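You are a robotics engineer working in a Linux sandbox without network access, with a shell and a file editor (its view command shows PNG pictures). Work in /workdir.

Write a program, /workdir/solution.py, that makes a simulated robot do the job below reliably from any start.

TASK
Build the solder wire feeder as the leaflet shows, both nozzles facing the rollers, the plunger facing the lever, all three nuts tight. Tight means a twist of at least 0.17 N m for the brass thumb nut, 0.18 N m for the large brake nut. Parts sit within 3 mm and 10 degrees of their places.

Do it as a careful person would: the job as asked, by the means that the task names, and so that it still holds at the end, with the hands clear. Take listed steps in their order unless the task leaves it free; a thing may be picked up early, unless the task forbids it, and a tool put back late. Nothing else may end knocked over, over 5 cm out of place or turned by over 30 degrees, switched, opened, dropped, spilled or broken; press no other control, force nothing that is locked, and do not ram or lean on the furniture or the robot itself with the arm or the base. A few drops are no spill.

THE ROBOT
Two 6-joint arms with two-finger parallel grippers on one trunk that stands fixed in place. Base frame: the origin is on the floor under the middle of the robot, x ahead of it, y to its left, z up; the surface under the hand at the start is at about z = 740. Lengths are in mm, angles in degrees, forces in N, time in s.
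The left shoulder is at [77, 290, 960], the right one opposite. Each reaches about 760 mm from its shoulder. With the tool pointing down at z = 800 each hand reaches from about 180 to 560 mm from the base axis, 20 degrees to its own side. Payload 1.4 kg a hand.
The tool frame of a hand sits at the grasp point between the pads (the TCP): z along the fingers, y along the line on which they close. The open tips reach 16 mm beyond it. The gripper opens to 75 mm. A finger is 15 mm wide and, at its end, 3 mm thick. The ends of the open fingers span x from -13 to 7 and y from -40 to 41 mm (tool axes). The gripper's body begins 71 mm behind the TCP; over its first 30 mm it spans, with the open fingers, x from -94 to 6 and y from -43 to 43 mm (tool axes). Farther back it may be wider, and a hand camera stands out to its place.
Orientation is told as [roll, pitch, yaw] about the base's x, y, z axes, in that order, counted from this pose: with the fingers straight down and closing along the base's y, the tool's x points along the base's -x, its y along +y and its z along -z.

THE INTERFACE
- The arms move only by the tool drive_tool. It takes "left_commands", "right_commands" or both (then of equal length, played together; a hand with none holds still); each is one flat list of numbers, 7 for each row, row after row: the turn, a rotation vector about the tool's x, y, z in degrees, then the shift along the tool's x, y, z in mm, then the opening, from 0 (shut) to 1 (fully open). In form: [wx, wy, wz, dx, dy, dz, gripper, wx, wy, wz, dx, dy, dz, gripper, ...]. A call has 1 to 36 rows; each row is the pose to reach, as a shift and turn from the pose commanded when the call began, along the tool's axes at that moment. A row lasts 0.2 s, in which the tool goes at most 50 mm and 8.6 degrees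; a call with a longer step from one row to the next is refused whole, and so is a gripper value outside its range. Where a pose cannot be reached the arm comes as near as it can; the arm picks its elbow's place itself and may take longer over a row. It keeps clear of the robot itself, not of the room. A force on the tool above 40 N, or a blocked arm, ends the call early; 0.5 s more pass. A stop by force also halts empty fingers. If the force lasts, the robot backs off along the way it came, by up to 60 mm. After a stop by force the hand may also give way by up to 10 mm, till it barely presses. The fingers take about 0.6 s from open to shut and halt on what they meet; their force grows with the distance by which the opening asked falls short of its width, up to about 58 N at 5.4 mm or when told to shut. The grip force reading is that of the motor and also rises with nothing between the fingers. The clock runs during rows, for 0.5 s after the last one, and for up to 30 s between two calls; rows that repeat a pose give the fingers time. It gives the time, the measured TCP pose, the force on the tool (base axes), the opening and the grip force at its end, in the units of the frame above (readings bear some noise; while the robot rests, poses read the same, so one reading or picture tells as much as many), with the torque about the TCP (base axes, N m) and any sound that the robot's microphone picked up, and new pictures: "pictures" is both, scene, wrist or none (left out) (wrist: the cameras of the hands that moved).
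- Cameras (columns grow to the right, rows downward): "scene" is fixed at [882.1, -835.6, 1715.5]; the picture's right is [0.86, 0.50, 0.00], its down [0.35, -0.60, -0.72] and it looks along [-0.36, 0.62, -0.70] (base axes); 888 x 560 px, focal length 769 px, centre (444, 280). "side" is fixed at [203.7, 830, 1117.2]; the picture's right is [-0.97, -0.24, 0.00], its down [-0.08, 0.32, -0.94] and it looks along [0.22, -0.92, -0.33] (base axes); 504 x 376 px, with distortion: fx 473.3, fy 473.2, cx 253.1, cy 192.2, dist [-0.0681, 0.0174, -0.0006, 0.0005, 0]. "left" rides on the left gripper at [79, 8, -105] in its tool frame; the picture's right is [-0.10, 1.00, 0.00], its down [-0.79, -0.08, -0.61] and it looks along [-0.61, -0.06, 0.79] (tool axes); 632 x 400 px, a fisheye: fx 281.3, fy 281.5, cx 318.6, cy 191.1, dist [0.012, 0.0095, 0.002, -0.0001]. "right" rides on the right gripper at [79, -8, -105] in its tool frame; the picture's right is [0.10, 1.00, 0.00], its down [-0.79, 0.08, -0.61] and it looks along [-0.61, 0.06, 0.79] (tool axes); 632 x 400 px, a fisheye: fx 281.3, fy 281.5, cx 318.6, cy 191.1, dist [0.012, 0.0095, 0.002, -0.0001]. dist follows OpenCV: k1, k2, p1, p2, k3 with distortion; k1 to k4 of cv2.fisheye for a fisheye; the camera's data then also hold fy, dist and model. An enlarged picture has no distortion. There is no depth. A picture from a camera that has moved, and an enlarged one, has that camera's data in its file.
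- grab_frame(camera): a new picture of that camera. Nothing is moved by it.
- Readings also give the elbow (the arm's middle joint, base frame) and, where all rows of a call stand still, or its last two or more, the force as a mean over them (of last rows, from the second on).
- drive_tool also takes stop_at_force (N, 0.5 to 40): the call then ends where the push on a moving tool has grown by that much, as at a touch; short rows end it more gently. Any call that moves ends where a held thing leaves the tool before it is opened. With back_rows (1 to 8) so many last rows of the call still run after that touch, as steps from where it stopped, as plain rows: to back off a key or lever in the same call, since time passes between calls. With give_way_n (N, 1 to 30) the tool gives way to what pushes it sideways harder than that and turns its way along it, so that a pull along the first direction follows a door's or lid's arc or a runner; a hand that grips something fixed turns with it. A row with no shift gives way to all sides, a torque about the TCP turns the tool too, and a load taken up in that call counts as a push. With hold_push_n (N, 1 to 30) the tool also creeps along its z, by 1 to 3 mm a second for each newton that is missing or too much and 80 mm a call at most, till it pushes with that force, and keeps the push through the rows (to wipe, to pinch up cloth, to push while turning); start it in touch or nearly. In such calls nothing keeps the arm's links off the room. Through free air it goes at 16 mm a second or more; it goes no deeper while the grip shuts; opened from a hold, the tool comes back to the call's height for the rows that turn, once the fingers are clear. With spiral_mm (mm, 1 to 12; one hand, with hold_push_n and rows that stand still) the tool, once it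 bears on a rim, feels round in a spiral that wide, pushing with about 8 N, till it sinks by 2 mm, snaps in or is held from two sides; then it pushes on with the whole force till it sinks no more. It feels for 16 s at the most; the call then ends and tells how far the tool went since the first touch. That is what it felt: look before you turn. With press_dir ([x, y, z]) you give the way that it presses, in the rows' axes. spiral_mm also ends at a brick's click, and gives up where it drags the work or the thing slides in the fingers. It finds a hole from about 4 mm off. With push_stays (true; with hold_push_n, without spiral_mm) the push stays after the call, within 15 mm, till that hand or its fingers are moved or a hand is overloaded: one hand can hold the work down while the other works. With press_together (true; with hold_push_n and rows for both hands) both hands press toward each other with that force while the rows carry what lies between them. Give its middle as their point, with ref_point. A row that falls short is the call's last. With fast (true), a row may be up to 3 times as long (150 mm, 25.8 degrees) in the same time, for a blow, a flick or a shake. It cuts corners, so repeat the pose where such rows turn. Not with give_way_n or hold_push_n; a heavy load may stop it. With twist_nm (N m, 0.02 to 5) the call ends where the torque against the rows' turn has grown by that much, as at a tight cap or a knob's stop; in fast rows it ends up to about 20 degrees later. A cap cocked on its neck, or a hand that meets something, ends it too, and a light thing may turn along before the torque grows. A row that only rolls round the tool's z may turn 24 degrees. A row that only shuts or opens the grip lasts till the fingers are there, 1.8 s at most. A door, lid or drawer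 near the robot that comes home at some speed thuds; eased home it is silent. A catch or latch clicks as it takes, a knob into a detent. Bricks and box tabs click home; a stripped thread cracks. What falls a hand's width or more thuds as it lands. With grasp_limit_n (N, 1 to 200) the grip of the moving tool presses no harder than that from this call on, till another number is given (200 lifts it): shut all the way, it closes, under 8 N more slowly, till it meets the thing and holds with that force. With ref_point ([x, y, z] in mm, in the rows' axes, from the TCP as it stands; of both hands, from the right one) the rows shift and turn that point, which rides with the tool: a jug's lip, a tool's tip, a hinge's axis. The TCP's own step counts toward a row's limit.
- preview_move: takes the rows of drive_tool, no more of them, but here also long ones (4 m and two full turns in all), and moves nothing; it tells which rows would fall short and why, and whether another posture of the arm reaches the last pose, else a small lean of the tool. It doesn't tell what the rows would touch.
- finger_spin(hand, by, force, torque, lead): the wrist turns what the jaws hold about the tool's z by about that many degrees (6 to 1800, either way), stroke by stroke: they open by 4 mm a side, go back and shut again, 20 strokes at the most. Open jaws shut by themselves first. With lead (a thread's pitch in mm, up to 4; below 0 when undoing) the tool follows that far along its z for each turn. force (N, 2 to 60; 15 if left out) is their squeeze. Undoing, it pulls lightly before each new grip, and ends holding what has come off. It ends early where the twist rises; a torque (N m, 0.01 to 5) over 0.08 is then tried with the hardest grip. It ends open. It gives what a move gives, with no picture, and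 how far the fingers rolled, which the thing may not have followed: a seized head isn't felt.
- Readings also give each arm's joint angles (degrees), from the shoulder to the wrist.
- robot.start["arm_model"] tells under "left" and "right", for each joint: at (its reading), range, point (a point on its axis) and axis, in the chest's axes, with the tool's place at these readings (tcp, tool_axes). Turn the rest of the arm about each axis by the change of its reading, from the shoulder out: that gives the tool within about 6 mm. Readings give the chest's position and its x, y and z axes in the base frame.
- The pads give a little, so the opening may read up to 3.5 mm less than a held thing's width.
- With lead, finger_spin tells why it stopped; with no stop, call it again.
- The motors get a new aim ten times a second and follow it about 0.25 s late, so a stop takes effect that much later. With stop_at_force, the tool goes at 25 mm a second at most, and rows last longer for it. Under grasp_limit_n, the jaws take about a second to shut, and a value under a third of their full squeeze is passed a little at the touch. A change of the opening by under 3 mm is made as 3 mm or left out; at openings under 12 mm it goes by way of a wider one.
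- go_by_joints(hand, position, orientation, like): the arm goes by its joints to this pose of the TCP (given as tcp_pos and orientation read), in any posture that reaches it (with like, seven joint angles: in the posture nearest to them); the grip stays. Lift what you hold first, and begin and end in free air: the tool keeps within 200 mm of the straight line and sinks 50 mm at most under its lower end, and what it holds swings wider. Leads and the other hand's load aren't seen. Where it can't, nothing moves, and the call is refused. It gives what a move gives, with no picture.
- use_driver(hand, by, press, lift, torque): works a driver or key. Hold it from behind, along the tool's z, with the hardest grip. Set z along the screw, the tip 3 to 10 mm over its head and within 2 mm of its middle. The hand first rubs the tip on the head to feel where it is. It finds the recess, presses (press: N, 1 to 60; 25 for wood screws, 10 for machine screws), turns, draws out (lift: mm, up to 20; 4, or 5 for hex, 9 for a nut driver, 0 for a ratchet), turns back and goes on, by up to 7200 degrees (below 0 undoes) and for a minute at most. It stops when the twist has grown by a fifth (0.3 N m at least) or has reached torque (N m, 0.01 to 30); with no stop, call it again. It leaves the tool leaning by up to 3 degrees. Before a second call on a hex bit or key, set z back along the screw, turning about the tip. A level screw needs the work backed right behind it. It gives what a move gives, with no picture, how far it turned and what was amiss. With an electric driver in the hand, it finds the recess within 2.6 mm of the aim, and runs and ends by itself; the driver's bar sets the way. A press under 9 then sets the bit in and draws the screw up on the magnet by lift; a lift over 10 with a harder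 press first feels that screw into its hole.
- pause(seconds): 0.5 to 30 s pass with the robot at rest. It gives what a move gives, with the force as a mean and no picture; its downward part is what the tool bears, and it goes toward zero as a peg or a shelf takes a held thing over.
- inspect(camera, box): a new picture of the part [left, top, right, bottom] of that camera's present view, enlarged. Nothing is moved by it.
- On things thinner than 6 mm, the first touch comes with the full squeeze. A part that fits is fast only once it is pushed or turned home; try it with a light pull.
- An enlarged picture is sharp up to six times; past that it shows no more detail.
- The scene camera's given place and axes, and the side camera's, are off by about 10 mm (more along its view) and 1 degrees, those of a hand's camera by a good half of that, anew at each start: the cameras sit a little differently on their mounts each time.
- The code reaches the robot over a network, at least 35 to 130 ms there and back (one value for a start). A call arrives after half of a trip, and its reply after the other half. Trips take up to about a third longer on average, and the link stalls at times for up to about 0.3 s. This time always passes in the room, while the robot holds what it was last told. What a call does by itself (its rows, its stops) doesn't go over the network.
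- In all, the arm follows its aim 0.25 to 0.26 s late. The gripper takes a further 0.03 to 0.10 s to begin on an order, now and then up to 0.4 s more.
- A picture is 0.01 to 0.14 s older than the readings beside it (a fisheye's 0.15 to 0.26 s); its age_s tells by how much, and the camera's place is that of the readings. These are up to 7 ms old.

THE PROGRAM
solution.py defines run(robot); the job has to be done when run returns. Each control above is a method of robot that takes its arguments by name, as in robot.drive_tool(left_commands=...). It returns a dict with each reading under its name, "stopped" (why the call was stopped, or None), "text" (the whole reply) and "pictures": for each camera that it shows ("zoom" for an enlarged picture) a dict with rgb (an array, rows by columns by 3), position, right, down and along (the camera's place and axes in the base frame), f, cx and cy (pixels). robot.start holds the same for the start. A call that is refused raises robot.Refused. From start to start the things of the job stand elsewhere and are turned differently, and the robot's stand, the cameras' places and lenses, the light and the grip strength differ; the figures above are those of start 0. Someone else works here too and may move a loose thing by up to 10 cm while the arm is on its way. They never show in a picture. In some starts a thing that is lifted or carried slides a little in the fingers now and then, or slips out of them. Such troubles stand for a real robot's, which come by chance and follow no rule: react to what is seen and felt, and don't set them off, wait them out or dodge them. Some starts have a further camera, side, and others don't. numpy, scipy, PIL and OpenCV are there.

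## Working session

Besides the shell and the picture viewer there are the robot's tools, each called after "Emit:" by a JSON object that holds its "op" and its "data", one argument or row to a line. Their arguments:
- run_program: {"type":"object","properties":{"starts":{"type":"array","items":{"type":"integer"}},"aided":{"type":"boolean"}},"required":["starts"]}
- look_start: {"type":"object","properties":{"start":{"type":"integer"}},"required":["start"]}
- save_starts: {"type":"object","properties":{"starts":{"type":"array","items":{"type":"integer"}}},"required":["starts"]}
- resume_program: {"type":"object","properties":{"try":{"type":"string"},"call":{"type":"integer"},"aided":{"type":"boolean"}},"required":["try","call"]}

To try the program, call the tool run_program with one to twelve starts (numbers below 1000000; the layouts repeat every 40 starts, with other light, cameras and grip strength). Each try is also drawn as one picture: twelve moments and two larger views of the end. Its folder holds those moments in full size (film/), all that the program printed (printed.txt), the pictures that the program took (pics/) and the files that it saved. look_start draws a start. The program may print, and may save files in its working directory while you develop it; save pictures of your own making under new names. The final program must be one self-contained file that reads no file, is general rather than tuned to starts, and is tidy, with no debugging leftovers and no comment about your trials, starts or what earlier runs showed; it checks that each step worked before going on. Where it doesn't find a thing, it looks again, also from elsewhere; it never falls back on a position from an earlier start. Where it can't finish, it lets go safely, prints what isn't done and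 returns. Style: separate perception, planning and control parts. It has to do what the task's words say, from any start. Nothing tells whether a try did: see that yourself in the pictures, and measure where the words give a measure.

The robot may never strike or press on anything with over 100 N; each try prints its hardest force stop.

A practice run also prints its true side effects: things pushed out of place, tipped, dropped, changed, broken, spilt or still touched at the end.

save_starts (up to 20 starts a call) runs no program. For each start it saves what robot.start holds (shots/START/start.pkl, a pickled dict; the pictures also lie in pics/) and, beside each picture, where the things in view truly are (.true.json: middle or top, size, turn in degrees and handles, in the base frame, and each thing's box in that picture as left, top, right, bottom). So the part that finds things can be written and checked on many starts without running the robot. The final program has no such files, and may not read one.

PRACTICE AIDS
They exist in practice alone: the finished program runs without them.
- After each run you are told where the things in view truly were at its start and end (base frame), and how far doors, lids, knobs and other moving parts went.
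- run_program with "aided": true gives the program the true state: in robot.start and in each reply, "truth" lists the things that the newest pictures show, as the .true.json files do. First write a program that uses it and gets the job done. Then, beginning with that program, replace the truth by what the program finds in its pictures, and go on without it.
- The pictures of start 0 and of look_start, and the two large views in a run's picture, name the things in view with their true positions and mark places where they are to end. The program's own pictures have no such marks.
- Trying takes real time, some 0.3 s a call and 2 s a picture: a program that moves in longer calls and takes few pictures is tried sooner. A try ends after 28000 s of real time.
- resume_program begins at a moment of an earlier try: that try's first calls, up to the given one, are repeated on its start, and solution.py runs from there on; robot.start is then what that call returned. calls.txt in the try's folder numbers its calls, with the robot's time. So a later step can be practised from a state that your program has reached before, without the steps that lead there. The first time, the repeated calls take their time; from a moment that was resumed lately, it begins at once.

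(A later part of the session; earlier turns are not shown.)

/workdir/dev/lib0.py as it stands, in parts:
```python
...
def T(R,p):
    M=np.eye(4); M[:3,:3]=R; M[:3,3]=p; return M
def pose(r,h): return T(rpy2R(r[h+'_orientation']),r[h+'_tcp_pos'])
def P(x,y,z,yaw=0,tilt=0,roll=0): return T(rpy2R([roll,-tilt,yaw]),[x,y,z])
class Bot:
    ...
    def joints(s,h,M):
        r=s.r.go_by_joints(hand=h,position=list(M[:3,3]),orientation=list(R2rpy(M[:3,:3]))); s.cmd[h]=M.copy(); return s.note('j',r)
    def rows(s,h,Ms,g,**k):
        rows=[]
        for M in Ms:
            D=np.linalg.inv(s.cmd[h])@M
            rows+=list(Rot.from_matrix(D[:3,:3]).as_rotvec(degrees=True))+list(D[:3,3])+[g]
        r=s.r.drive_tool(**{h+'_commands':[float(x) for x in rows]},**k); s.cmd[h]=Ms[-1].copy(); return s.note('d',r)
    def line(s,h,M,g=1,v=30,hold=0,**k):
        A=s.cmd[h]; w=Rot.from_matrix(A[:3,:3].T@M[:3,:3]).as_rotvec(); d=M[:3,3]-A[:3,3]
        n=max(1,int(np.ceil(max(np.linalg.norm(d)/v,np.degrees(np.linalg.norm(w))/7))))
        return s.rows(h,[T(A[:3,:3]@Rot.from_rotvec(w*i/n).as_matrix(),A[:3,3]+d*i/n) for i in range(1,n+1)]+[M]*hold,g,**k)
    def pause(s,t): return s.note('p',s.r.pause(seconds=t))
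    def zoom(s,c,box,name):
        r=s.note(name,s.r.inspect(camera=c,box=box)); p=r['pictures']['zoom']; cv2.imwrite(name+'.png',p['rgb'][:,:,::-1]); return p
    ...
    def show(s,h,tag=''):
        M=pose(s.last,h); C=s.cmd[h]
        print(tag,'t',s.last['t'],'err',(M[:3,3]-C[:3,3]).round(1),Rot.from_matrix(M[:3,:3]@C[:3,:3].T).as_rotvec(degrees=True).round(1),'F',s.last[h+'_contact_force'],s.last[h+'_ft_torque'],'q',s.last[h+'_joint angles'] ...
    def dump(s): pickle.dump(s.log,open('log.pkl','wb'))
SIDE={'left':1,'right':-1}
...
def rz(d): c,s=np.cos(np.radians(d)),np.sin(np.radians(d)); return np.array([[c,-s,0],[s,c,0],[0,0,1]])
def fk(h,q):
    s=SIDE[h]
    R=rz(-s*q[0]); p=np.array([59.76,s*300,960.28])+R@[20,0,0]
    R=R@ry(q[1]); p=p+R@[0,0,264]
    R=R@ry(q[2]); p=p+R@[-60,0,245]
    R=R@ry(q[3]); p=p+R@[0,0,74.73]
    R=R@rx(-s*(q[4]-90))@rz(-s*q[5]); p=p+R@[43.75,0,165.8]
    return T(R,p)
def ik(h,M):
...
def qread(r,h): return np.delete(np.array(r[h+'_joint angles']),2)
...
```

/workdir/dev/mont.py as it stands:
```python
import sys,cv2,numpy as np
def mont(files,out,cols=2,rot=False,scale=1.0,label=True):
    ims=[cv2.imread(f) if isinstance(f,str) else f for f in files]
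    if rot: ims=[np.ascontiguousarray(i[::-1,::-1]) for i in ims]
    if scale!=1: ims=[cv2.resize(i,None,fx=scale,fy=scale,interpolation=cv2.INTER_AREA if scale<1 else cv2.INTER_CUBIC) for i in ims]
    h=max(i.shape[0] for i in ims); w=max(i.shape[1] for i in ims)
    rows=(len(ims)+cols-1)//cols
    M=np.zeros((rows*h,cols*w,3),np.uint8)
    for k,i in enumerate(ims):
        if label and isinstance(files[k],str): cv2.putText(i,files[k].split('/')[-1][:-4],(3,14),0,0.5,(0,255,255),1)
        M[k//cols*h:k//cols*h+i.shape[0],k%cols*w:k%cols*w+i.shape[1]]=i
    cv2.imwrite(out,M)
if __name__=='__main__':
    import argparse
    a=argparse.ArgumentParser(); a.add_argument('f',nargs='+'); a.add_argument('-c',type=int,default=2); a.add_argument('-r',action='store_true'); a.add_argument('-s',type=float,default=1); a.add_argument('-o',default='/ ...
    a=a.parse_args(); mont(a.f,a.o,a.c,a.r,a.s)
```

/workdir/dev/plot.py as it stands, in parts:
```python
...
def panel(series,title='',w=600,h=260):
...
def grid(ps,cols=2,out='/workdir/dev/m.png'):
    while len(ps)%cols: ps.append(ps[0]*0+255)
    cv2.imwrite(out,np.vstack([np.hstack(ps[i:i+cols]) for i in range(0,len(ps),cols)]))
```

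```bash
cd /workdir; cat $(ls -d runs/* | tail -1)/o.txt
```

```text
arr            e  -1.4  -2.9   0.9 | dq -0.34 -0.36  0.27  0.08  0.29 -0.04 | tau  0.02 -0.25  0.14  0.32 | F [-1.1, 0.2, 1.3]
zero           e  -1.4  -2.9   0.9 | dq -0.34 -0.36  0.27  0.08  0.29 -0.04 | tau  0.05 -0.50 -0.15  0.21 | F [-0.7, 0.4, 1.9]
zero           e  -1.5  -2.9   0.8 | dq -0.34 -0.28  0.20  0.19  0.29 -0.04 | tau  0.26 -0.33 -0.05  0.21 | F [-0.6, 0.9, 1.4]
zero           e  -1.5  -2.9   0.7 | dq -0.34 -0.27  0.21  0.17  0.29 -0.04 | tau  0.03 -0.45 -0.07  0.25 | F [-0.9, 0.2, 1.8]
j0 1.5         e   0.6  -1.4   1.2 | dq -0.05 -0.08 -0.19  0.17  0.41  0.05 | tau -0.22 -0.05  0.50  0.49 | F [-1.9, -0.6, 0.8]
j0 0.3         e   1.0  -2.5   1.1 | dq -0.28 -0.00 -0.27  0.17  0.30  0.02 | tau -0.20  0.39  1.25  0.84 | F [-3.5, -0.6, -0.2]
j0 0.3         e   0.8  -2.4   1.1 | dq -0.26 -0.03 -0.23  0.16  0.32  0.14 | tau -0.14  0.19  0.47  0.30 | F [-1.2, -0.4, -0.2]
j0 0.3         e   0.1  -1.1   0.6 | dq -0.01 -0.04 -0.09  0.13  0.43  0.19 | tau -0.09 -0.12  0.02  0.07 | F [-0.4, -0.3, 0.4]
j0 -0.3        e   0.0  -0.7   0.7 | dq  0.08 -0.06 -0.09  0.15  0.41  0.08 | tau  0.04 -0.03 -0.16 -0.10 | F [0.5, 0.2, 0.0]
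j0 -0.3        e   0.1  -1.7   0.6 | dq -0.14 -0.05 -0.08  0.13  0.31  0.06 | tau  0.10  0.69  1.32  0.74 | F [-3.0, 0.3, -1.2]
j0 -0.3        e   0.1  -1.2   0.8 | dq -0.01 -0.05 -0.12  0.18  0.42  0.09 | tau  0.55 -0.11 -0.56 -0.43 | F [1.7, 1.8, -0.2]
j0 -1.5        e   0.8  -0.9   1.1 | dq  0.04 -0.02 -0.24  0.16  0.41  0.04 | tau  0.42 -0.22 -0.58 -0.41 | F [1.5, 1.2, 0.1]
j1 1.5         e  -1.5  -1.2   0.8 | dq -0.06 -0.45  0.43 -0.08  0.31  0.04 | tau  0.07 -0.79 -0.48  0.11 | F [-0.2, 0.3, 2.7]
j1 0.3         e  -1.2  -1.6   1.0 | dq -0.13 -0.41  0.33 -0.02  0.31  0.07 | tau  0.26  0.25  1.15  0.88 | F [-3.5, 0.8, 0.5]
j1 0.3         e  -1.6  -1.6   1.0 | dq -0.13 -0.49  0.46 -0.07  0.31  0.07 | tau  0.06 -0.02  0.58  0.55 | F [-2.1, 0.2, 0.9]
j1 0.3         e  -1.4  -1.6   0.9 | dq -0.13 -0.53  0.53 -0.19  0.31  0.07 | tau -0.29  0.34  1.13  0.79 | F [-3.2, -0.8, 0.1]
j1 -0.3        e  -0.1  -1.1   0.5 | dq -0.04 -0.15  0.10 -0.04  0.31  0.06 | tau -0.18  0.54  1.36  0.82 | F [-3.6, -0.5, -0.6]
j1 -0.3        e  -0.6  -0.7  -0.7 | dq  0.07  0.04  0.13 -0.06  0.41  0.07 | tau -0.00 -0.20 -0.55 -0.33 | F [1.5, -0.1, 0.2]
j1 -0.3        e  -1.7  -0.9  -1.8 | dq -0.01  0.18  0.20  0.02  0.31  0.09 | tau -0.03  0.27 -0.39 -0.50 | F [2.1, -0.1, -1.5]
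j1 -1.5        e   0.9  -2.3  -0.5 | dq -0.24  0.39 -0.43  0.23  0.31  0.06 | tau  0.24  0.70  0.48 -0.04 | F [0.0, 0.8, -2.3]
j2 1.5         e  -1.8  -2.1  -0.6 | dq -0.21 -0.04  0.23  0.11  0.30 -0.01 | tau  0.16 -0.23 -0.87 -0.58 | F [2.6, 0.6, 0.0]
j2 0.3         e  -2.4  -1.3  -1.4 | dq -0.08  0.01  0.35  0.04  0.30  0.02 | tau -0.02  0.11 -0.09 -0.13 | F [0.6, -0.1, -0.5]
j2 0.3         e  -1.4  -1.5  -0.9 | dq -0.12 -0.02  0.25 -0.03  0.31  0.08 | tau  0.01  0.09 -0.06 -0.08 | F [0.5, -0.1, -0.3]
j2 0.3         e  -0.0  -1.0  -0.1 | dq  0.02  0.01  0.02 -0.03  0.42  0.12 | tau -0.16 -0.32 -0.73 -0.43 | F [1.8, -0.5, 0.4]
j2 -0.3        e  -1.0  -0.4  -0.8 | dq  0.08 -0.04  0.25 -0.11  0.31  0.08 | tau -0.09  0.37  0.26 -0.01 | F [0.0, -0.3, -1.2]
j2 -0.3        e  -0.5  -1.2  -0.4 | dq -0.06  0.03  0.06  0.01  0.31  0.04 | tau  0.01  0.39  0.69  0.34 | F [-1.5, 0.1, -0.8]
j2 -0.3        e  -0.5  -0.8  -0.8 | dq  0.01  0.06  0.12 -0.09  0.32  0.10 | tau  0.24  0.47  0.70  0.33 | F [-1.3, 0.8, -1.0]
j2 -1.5        e   0.2  -1.8  -0.1 | dq -0.16 -0.04  0.07 -0.14  0.31  0.04 | tau  0.15  0.61  0.99  0.51 | F [-2.0, 0.4, -1.2]
j3 1.5         e   1.5  -1.7   0.2 | dq -0.15  0.03 -0.09 -0.24  0.31  0.05 | tau  0.43  0.24  0.77  0.50 | F [-2.2, 1.3, -0.2]
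j3 0.3         e   2.8  -1.5   0.2 | dq -0.11  0.02 -0.10 -0.51  0.31  0.09 | tau  0.16 -0.05 -0.17 -0.12 | F [0.5, 0.4, 0.0]
j3 0.3         e   1.9  -1.1   0.2 | dq -0.04  0.01 -0.07 -0.33  0.31  0.06 | tau  0.05  0.21  0.83  0.57 | F [-2.5, 0.2, 0.0]
j3 0.3         e   1.6  -1.1   0.4 | dq -0.04  0.03 -0.16 -0.17  0.31  0.06 | tau -0.09  0.48  0.38 -0.01 | F [-0.2, -0.3, -1.6]
j3 -0.3        e   2.5  -1.4   1.3 | dq -0.09  0.20 -0.61  0.21  0.30  0.01 | tau -0.03  0.29  1.35  0.97 | F [-4.2, 0.0, 0.2]
j3 -0.3        e   1.3  -1.9   1.3 | dq -0.23  0.22 -0.64  0.52  0.20 -0.02 | tau  0.36  0.06  0.69  0.59 | F [-2.3, 1.2, 0.6]
j3 -0.3        e  -1.3  -1.6   0.1 | dq -0.13  0.08 -0.12  0.44  0.31  0.07 | tau -0.10 -0.41 -1.00 -0.62 | F [2.6, -0.3, 0.5]
j3 -1.5        e  -1.7  -2.2   0.2 | dq -0.23  0.16 -0.26  0.71  0.31  0.07 | tau  0.01  0.08  0.07  0.05 | F [0.0, 0.1, -0.1]
j4 1.5         e  -2.3   0.4  -0.1 | dq -0.13 -0.11  0.16  0.35 -0.39  0.07 | tau  0.12 -0.03 -1.20 -1.00 | F [4.3, 0.3, -1.1]
j4 0.3         e  -2.2   0.9  -0.2 | dq -0.04 -0.08  0.15  0.33 -0.39  0.05 | tau  0.01  0.37  0.27  0.02 | F [0.0, -0.1, -1.1]
j4 0.3         e  -2.2   1.0  -0.3 | dq -0.18 -0.07  0.16  0.31 -0.70  0.02 | tau  0.22  0.24  0.24  0.08 | F [-0.2, 0.7, -0.6]
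j4 0.3         e  -1.5   0.7   0.3 | dq -0.17 -0.06  0.01  0.35 -0.59  0.03 | tau -0.06  0.52  1.00  0.59 | F [-2.2, -0.2, -0.8]
j4 -0.3        e  -1.3   1.1   0.2 | dq  0.03 -0.02 -0.02  0.35 -0.29  0.03 | tau  0.02  0.19  0.23  0.10 | F [-0.3, 0.1, -0.4]
j4 -0.3        e  -0.3   0.1   0.8 | dq -0.03 -0.04 -0.14  0.29 -0.09  0.07 | tau -0.28  0.40  1.23  0.83 | F [-3.4, -0.7, -0.2]
j4 -0.3        e  -0.2  -0.5   0.7 | dq  0.02 -0.02 -0.16  0.27  0.20  0.02 | tau -0.16  0.22  0.87  0.63 | F [-2.6, -0.4, 0.1]
j4 -1.5        e  -2.1  -2.0  -0.9 | dq -0.05  0.01  0.22  0.17  0.61  0.05 | tau -0.19  0.42  0.44  0.14 | F [-0.5, -0.5, -1.1]
rep (0, 0)     e   0.2  -2.5   1.6 | dq -0.13 -0.10 -0.26  0.36  0.61  0.07 | tau  0.16 -0.37 -0.34 -0.03 | F [0.3, 0.5, 1.2]
rep (0, 0)     e  -1.5  -1.9   2.1 | dq -0.03 -0.48  0.15  0.33  0.61  0.07 | tau -0.20 -0.68 -0.55  0.01 | F [0.3, -0.6, 2.3]
rep (0, 0)     e  -0.5  -1.5   2.4 | dq -0.01 -0.23 -0.28  0.61  0.50 -0.01 | tau  0.08 -0.55 -0.55 -0.12 | F [0.6, 0.1, 1.6]
rep (0.3, 0.3) e  -1.4  -1.3   0.9 | dq  0.02 -0.27  0.16  0.21  0.50  0.02 | tau  0.08 -0.30 -0.43 -0.16 | F [0.8, 0.3, 0.8]
rep (0.6, 0.6) e  -0.7  -1.2   0.8 | dq  0.04 -0.12 -0.02  0.25  0.49 -0.06 | tau  0.05 -0.31 -0.24  0.03 | F [0.1, 0.2, 1.1]
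rep (0.9, -0.3) e   0.0  -1.7   0.8 | dq -0.04  0.02 -0.22  0.30  0.51  0.05 | tau -0.06 -0.62 -0.41  0.07 | F [-0.1, -0.1, 2.1]
down2          e   0.4  -1.8   1.1 | dq -0.06  0.07 -0.37  0.40  0.51  0.04 | tau -0.05 -0.14  0.14  0.27 | F [-0.8, -0.2, 0.9]
down2          e  -0.1  -1.8   0.7 | dq -0.06  0.00 -0.18  0.27  0.51  0.04 | tau -0.14 -0.21  0.24  0.42 | F [-1.3, -0.3, 1.4]
down2          e  -0.2  -1.3   1.1 | dq  0.02 -0.06 -0.19  0.35  0.50  0.02 | tau  0.09 -0.25  0.03  0.23 | F [-0.7, 0.2, 1.2]
down2          e  -0.9  -1.6   0.6 | dq -0.03 -0.15  0.06  0.19  0.51  0.07 | tau -0.04 -0.28  0.19  0.33 | F [-1.4, -0.2, 1.3]
down2          e  -0.4  -1.6   1.1 | dq -0.03 -0.10 -0.14  0.33  0.51  0.07 | tau -0.24 -0.19 -0.04  0.10 | F [-0.3, -0.6, 0.8]
down2          e   0.0  -1.0   1.7 | dq  0.07 -0.08 -0.31  0.49  0.51  0.07 | tau  0.00 -0.64 -0.44  0.03 | F [0.0, 0.0, 2.1]
down2          e   0.0  -1.1   0.8 | dq  0.06  0.00 -0.21  0.30  0.51  0.06 | tau  0.29 -0.58 -0.33  0.09 | F [-0.2, 0.8, 2.0]
down2          e  -0.6  -1.2   1.4 | dq  0.04 -0.17 -0.11  0.38  0.51  0.04 | tau -0.12 -0.48 -0.17  0.20 | F [-0.5, -0.4, 1.9]
down2          e  -0.1  -0.7   1.1 | dq  0.12 -0.13 -0.09  0.22  0.52  0.12 | tau -0.24 -0.51 -0.14  0.22 | F [-0.7, -0.7, 2.0]
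down2          e  -0.6  -1.4   1.5 | dq  0.00 -0.19 -0.11  0.40  0.52  0.10 | tau -0.06 -0.43 -0.44 -0.11 | F [0.5, -0.1, 1.2]
slow6          e  -0.2  -0.9   0.9 | dq  0.09  0.03 -0.27  0.45  0.52  0.09 | tau  0.00  0.03  0.58  0.52 | F [-1.9, 0.1, 0.8]
slow6          e  -0.2  -1.1   1.6 | dq  0.05 -0.13 -0.22  0.46  0.53  0.15 | tau  0.01 -0.56 -0.22  0.18 | F [-0.5, 0.1, 2.1]
slow6          e  -0.9  -1.5   1.2 | dq -0.01 -0.15 -0.10  0.44  0.52  0.09 | tau  0.24 -0.34 -0.43 -0.13 | F [0.8, 0.6, 0.9]
slow6          e  -0.6  -1.6   0.9 | dq -0.03 -0.06 -0.15  0.41  0.51  0.07 | tau  0.09 -0.39 -0.05  0.19 | F [-0.7, 0.3, 1.6]
slowup6        e   0.8  -1.3  -2.9 | dq  0.02  0.41  0.16 -0.67  0.52  0.12 | tau -0.14  0.57  0.19 -0.20 | F [0.6, -0.4, -2.2]
slowup6        e   1.1  -1.1  -2.6 | dq  0.06  0.34  0.18 -0.72  0.51  0.06 | tau  0.14  0.59  0.27 -0.13 | F [0.4, 0.4, -2.1]
slowup6        e   0.4  -1.7  -3.2 | dq -0.04  0.35  0.33 -0.78  0.51  0.05 | tau  0.10  0.62  0.26 -0.17 | F [0.5, 0.4, -2.3]
slowup6        e   0.7  -0.9  -3.5 | dq  0.09  0.50  0.18 -0.68  0.52  0.09 | tau -0.07  0.68  0.22 -0.26 | F [0.8, -0.2, -2.6]
```

```bash
cd /workdir; cat > dev/a1.py <<'E'
import sys; sys.path.insert(0,'dev')
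from lib0 import *; from plot import *
np.set_printoptions(suppress=True,linewidth=200,precision=2)
L=pickle.load(open('runs/009_start0/log.pkl','rb')); h='right'
E=[(c[h],r) for tag,c,r,l in L if tag in('d','p')][1:]
for c,r in E[4:14]+E[-24:-4]: print(qread(r,h)-ik(h,c), fk(h,qread(r,h))[:3,3]-pose(r,h)[:3,3], r[h+'_elbow'])
L=pickle.load(open('runs/008_start0/log.pkl','rb'))
E=[(c[h],r) for tag,c,r,l in L if tag in('d','p')][1:]
D=np.array([(ik(h,c),ik(h,pose(r,h)),qread(r,h)) for c,r in E]); D-=D[0,0]
grid([panel([D[:,0,j],D[:,1,j],D[:,2,j]],f'j{j} cmd,ik(pose),qread') for j in range(6)])
E
python3 dev/a1.py
```

```text
[-0.1  -0.08 -0.19  0.17  0.4   0.1 ] [-0.01 -0.25  0.02] [171.2, -297.0, 1208.0]
[-0.3   0.02 -0.29  0.17  0.3   0.1 ] [ 0.1  -0.06 -0.04] [171.2, -297.0, 1208.0]
[-0.3   0.02 -0.29  0.17  0.3   0.1 ] [ 0.26 -0.17 -0.04] [170.8, -296.1, 1207.9]
[ 0.   -0.08 -0.09  0.17  0.4   0.1 ] [-0.09  0.07  0.22] [170.9, -295.0, 1208.2]
[ 0.1  -0.08 -0.09  0.17  0.4   0.1 ] [-0.05  0.18  0.12] [171.0, -296.0, 1208.1]
[-0.2   0.02 -0.09  0.17  0.3   0.1 ] [-0.22 -0.3  -0.34] [171.2, -296.8, 1208.0]
[-0.   -0.08 -0.09  0.17  0.4   0.1 ] [-0.13  0.12  0.02] [171.2, -296.8, 1208.0]
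[ 0.   -0.08 -0.29  0.17  0.4   0.  ] [ 0.37 -0.26  0.52] [170.9, -300.1, 1208.0]
[ 0.   -0.48  0.41 -0.03  0.3   0.  ] [-0.03  0.33  0.24] [176.2, -300.0, 1206.0]
[-0.1  -0.38  0.31 -0.03  0.3   0.  ] [ 0.13  0.15 -0.09] [178.1, -300.1, 1205.1]
[-0.1  -0.18 -0.19  0.37  0.6   0.  ] [-0.32  0.17  0.19] [171.0, -299.8, 1208.0]
[-0.1  -0.48  0.11  0.37  0.6   0.  ] [ 0.08 -0.43  0.16] [168.9, -299.8, 1208.0]
[ 0.   -0.18 -0.29  0.57  0.6   0.  ] [ 0.14 -0.24 -0.21] [170.9, -299.9, 1207.9]
[ 0.05 -0.34  0.19  0.25  0.59  0.05] [-0.23 -0.07  0.24] [169.9, -299.9, 1208.1]
[ 0.1  -0.1  -0.02  0.32  0.58  0.  ] [-0.36  0.13 -0.13] [172.0, -300.0, 1207.8]
[-0.05 -0.06 -0.14  0.2   0.51  0.05] [ 0.1  -0.04  0.11] [171.9, -300.3, 1206.9]
[-0.05  0.06 -0.39  0.43  0.51  0.05] [0.03 0.06 0.12] [173.0, -300.0, 1206.9]
[-0.05 -0.02 -0.13  0.25  0.51  0.05] [-0.14  0.06 -0.05] [174.0, -300.1, 1207.1]
[ 0.05 -0.01 -0.27  0.38  0.51  0.05] [0.27 0.15 0.02] [174.0, -300.1, 1207.1]
[ 0.05 -0.19  0.09  0.2   0.51  0.05] [-0.16  0.45  0.14] [175.0, -300.1, 1206.1]
[-0.05 -0.09 -0.14  0.33  0.51  0.05] [ 0.05 -0.14 -0.05] [176.1, -299.9, 1206.1]
[ 0.05 -0.08 -0.27  0.45  0.51  0.05] [-0.08 -0.15 -0.17] [177.0, -299.9, 1206.0]
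[ 0.05  0.02 -0.2   0.28  0.51  0.05] [ 0.02 -0.05 -0.14] [178.2, -300.0, 1204.8]
[ 0.05 -0.18 -0.12  0.4   0.51  0.05] [0.02 0.05 0.08] [178.2, -300.0, 1204.8]
[ 0.15 -0.08 -0.14  0.32  0.51  0.15] [-0.21  0.22 -0.09] [179.0, -299.9, 1205.0]
[ 0.05 -0.19 -0.16  0.35  0.51  0.05] [0.52 0.25 0.17] [180.0, -300.0, 1204.0]
[ 0.15  0.08 -0.39  0.51  0.51  0.15] [0.35 0.43 0.16] [184.0, -300.0, 1202.9]
[ 0.05 -0.18 -0.29  0.47  0.51  0.05] [ 0.48 -0.05  0.53] [185.0, -299.9, 1202.0]
[ 0.05 -0.17 -0.06  0.43  0.51  0.05] [-0.14  0.35 -0.02] [188.1, -300.1, 1201.0]
[-0.05 -0.08 -0.09  0.38  0.51  0.05] [-0.17 -0.14 -0.08] [192.0, -300.0, 1199.0]
```

View /workdir/dev/m.png

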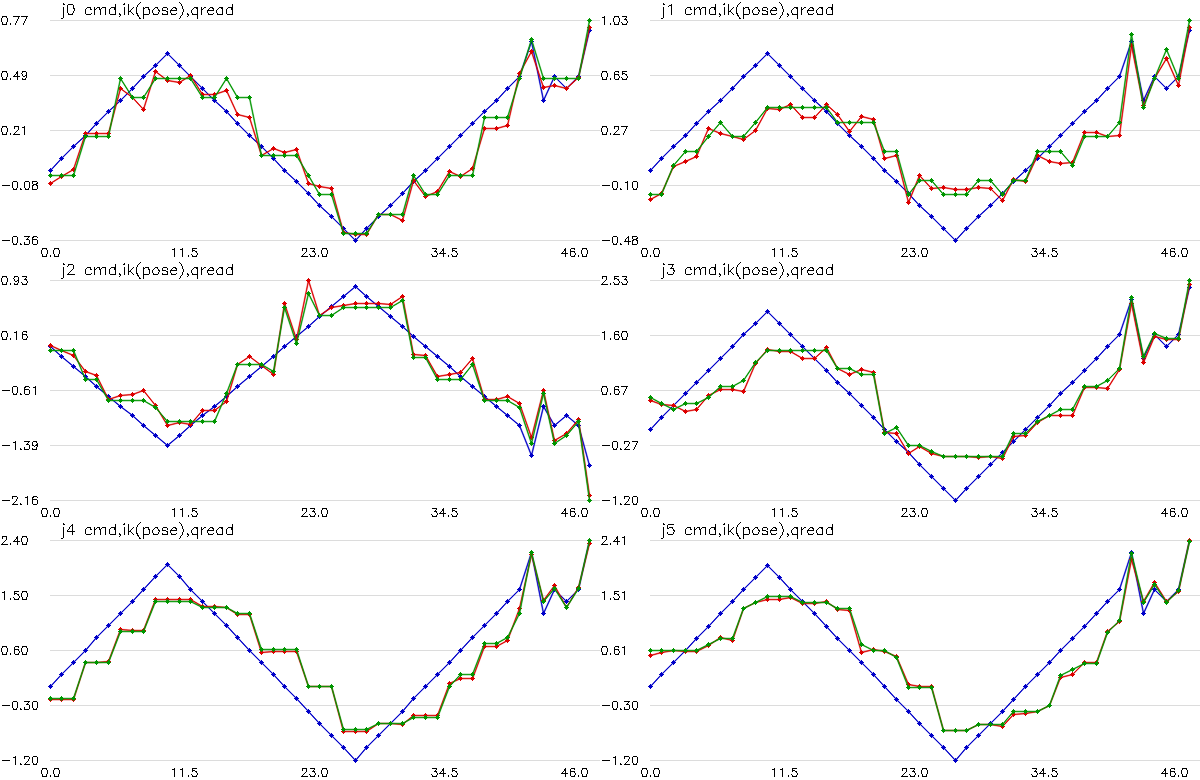

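```bash
cd /workdir; cat >> dev/lib0.py <<'E'
def camtool(h):
    s=SIDE[h]; R=np.array([[-0.0975*s,0.995,0],[-0.7865,-0.077*s,-0.6125],[-0.6095,-0.06*s,0.7905]]).T
    U,_,V=np.linalg.svd(R); return T(U@V,[79.4,7.7*s,-104.6])
def boxat(b,h,X,r):
    c=(np.linalg.inv(pose(b.last,h)@camtool(h))@np.r_[X,1])[:3]; d=np.linalg.norm(c); th=np.arccos(c[2]/d)
    u=np.array([318.6,191.1])+281.3*th*(1+.012*th*th)*c[:2]/np.linalg.norm(c[:2]); k=281*r/d
    return [float(np.clip(u[0]-k,0,600)),float(np.clip(u[1]-k,0,370)),float(np.clip(u[0]+k,30,632)),float(np.clip(u[1]+k,30,400))]
E
cat > solution.py <<'E'
import sys; sys.path.insert(0,'/workdir/dev')
from lib0 import *
def run(robot):
    b=Bot(robot); h='right'
    H=T(rz(158),[373,-12,770])
    try:
        b.joints('left',P(300,330,1000))
        for k,(h,M) in enumerate([('right',P(385,-10,862,yaw=68,tilt=0)),('right',P(390,10,862,yaw=60,tilt=50)),('right',P(400,-30,862,yaw=-10,tilt=15)),('left',P(365,-40,862,yaw=-100,tilt=10)),('left',P(385,-40,862,yaw=-80,tilt=50))]):
            if k==3: b.line('right',P(300,-330,1000))
            b.line(h,M); b.pause(1.5)
            b.zoom(h,[118,0,518,250],f'v{k}w')
            for i,x in enumerate((-90,-25,35,90)):
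                b.zoom(h,boxat(b,h,(H@[x,0,15,1])[:3],50),f'v{k}z{i}')
        b.line('left',P(330,150,1000,yaw=-80,tilt=70)); b.line('right',P(360,-60,930,yaw=10)); b.pause(1.5)
        b.zoom('left',boxat(b,'left',[360,-60,1030],160),'g0'); b.zoom('left',boxat(b,'left',[370,-60,950],45),'g1'); b.zoom('right',[200,100,440,300],'o75')
        for g in (.5,.2,0):
            b.rows('right',[b.cmd['right']]*5,g); b.show('right'); b.zoom('right',[200,100,440,300],f'o{int(g*75)}')
        b.line('right',P(360,-60,930,yaw=100),g=.4); b.pause(1.5); b.show('right')
        b.zoom('left',boxat(b,'left',[360,-60,1030],160),'g2'); b.zoom('left',boxat(b,'left',[360,-60,950],45),'g3')
    finally: b.dump()
E
```

```text
(no output)
```

Emit:
{"op": "run_program", "data": {
  "starts": [0]
}}

```text
start 0: the program ran to its end; ended at 51 s after 53 calls; force stops 0; side effects: none; picture: runs/010_start0/film.png
truly, at the start (base frame, mm): feeder housing middle [373.0, -12.0, 787.0], turned 158.0 degrees; drive roller middle [333.0, -257.0, 751.0], turned -82.0 degrees; pinch lever middle [452.0, -276.0, 756.0], turned -82.0 degrees; pinch roller middle [341.0, -316.0, 751.0], turned -82.0 degrees; spring block middle [465.0, -390.0, 754.0], turned -82.0 degrees; wire guide middle [396.0, -253.0, 755.0], turned 8.0 degrees; wire guide middle [405.0, -322.0, 755.0], turned 8.0 degrees; spacer sleeve middle [349.0, -375.0, 757.0], turned -82.0 degrees; spacer sleeve middle [355.0, -420.0, 757.0], turned -82.0 degrees; amber roller cover middle [564.0, -52.0, 754.0], turned -94.0 degrees; brake disc middle [450.0, 274.0, 748.0], turned -81.0 degrees; small solder spool middle [538.0, 357.0, 760.0], turned -81.0 degrees; pressure collar middle [461.0, 205.0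, 749.0], turned -81.0 degrees; brass thumb nut middle [551.0, 275.0, 751.0], turned 99.0 degrees; brass thumb nut middle [561.0, 216.0, 751.0], turned 99.0 degrees; large brake nut middle [439.0, 343.0, 751.0], turned 99.0 degrees
truly, at the end (base frame, mm): feeder housing middle [373.0, -12.0, 787.0], turned 158.0 degrees; drive roller middle [333.0, -257.0, 751.0], turned -82.0 degrees; pinch lever middle [452.0, -276.0, 756.0], turned -82.0 degrees; pinch roller middle [341.0, -316.0, 751.0], turned -82.0 degrees; spring block middle [465.0, -390.0, 754.0], turned -82.0 degrees; wire guide middle [396.0, -253.0, 755.0], turned 8.0 degrees; wire guide middle [405.0, -322.0, 755.0], turned 8.0 degrees; spacer sleeve middle [349.0, -375.0, 757.0], turned -82.0 degrees; spacer sleeve middle [355.0, -420.0, 757.0], turned -82.0 degrees; amber roller cover middle [564.0, -52.0, 754.0], turned -94.0 degrees; brake disc middle [450.0, 274.0, 748.0], turned -81.0 degrees; small solder spool middle [538.0, 357.0, 760.0], turned -81.0 degrees; pressure collar middle [461.0, 205.0, 749.0], turned -81.0 degrees; brass thumb nut middle [551.0, 275.0, 751.0], turned 99.0 degrees; brass thumb nut middle [561.0, 216.0, 751.0], turned 99.0 degrees; large brake nut middle [439.0, 343.0, 751.0], turned 99.0 degrees
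 t 41.0 err [ 0.4  1.2 -1.3] [ 0.2 -0.6  0.5] F [-3.6, -2.3, -0.5] [0.02, -0.04, 0.05] q [36.0, 34.7, 0.0, 70.8, 73.9, 90.1, 25.5] 38.1 None
 t 42.9 err [ 0.2  0.9 -1. ] [ 0.2 -0.5  0.5] F [0.7, 0.0, 0.8] [0.02, -0.06, 0.05] q [36.0, 34.7, 0.0, 70.8, 74.0, 90.1, 25.5] 15.2 None
 t 44.8 err [ 0.3  0.8 -1.2] [ 0.2 -0.5  0.5] F [-3.0, -2.5, -0.7] [0.02, -0.01, 0.03] q [36.0, 34.7, 0.0, 70.8, 74.0, 90.1, 25.5] 0.0 None
 t 50.3 err [-0.8 -1.6 -1.9] [-0.4  0.1 -0.8] F [4.0, 4.1, -0.1] [-0.04, 0.01, -0.05] q [44.0, 31.0, 0.0, 76.9, 72.5, 90.2, -55.1] 30.0 None
```

```bash
cd /workdir; d=$(ls -d runs/* | tail -1); python3 dev/mont.py $d/g?.png $d/o75.png $d/o15.png -c 3; python3 dev/mont.py $d/v1z[123].png $d/v0z[123].png -c 3 -r -o dev/m2.png
```

```text
(no output)
```

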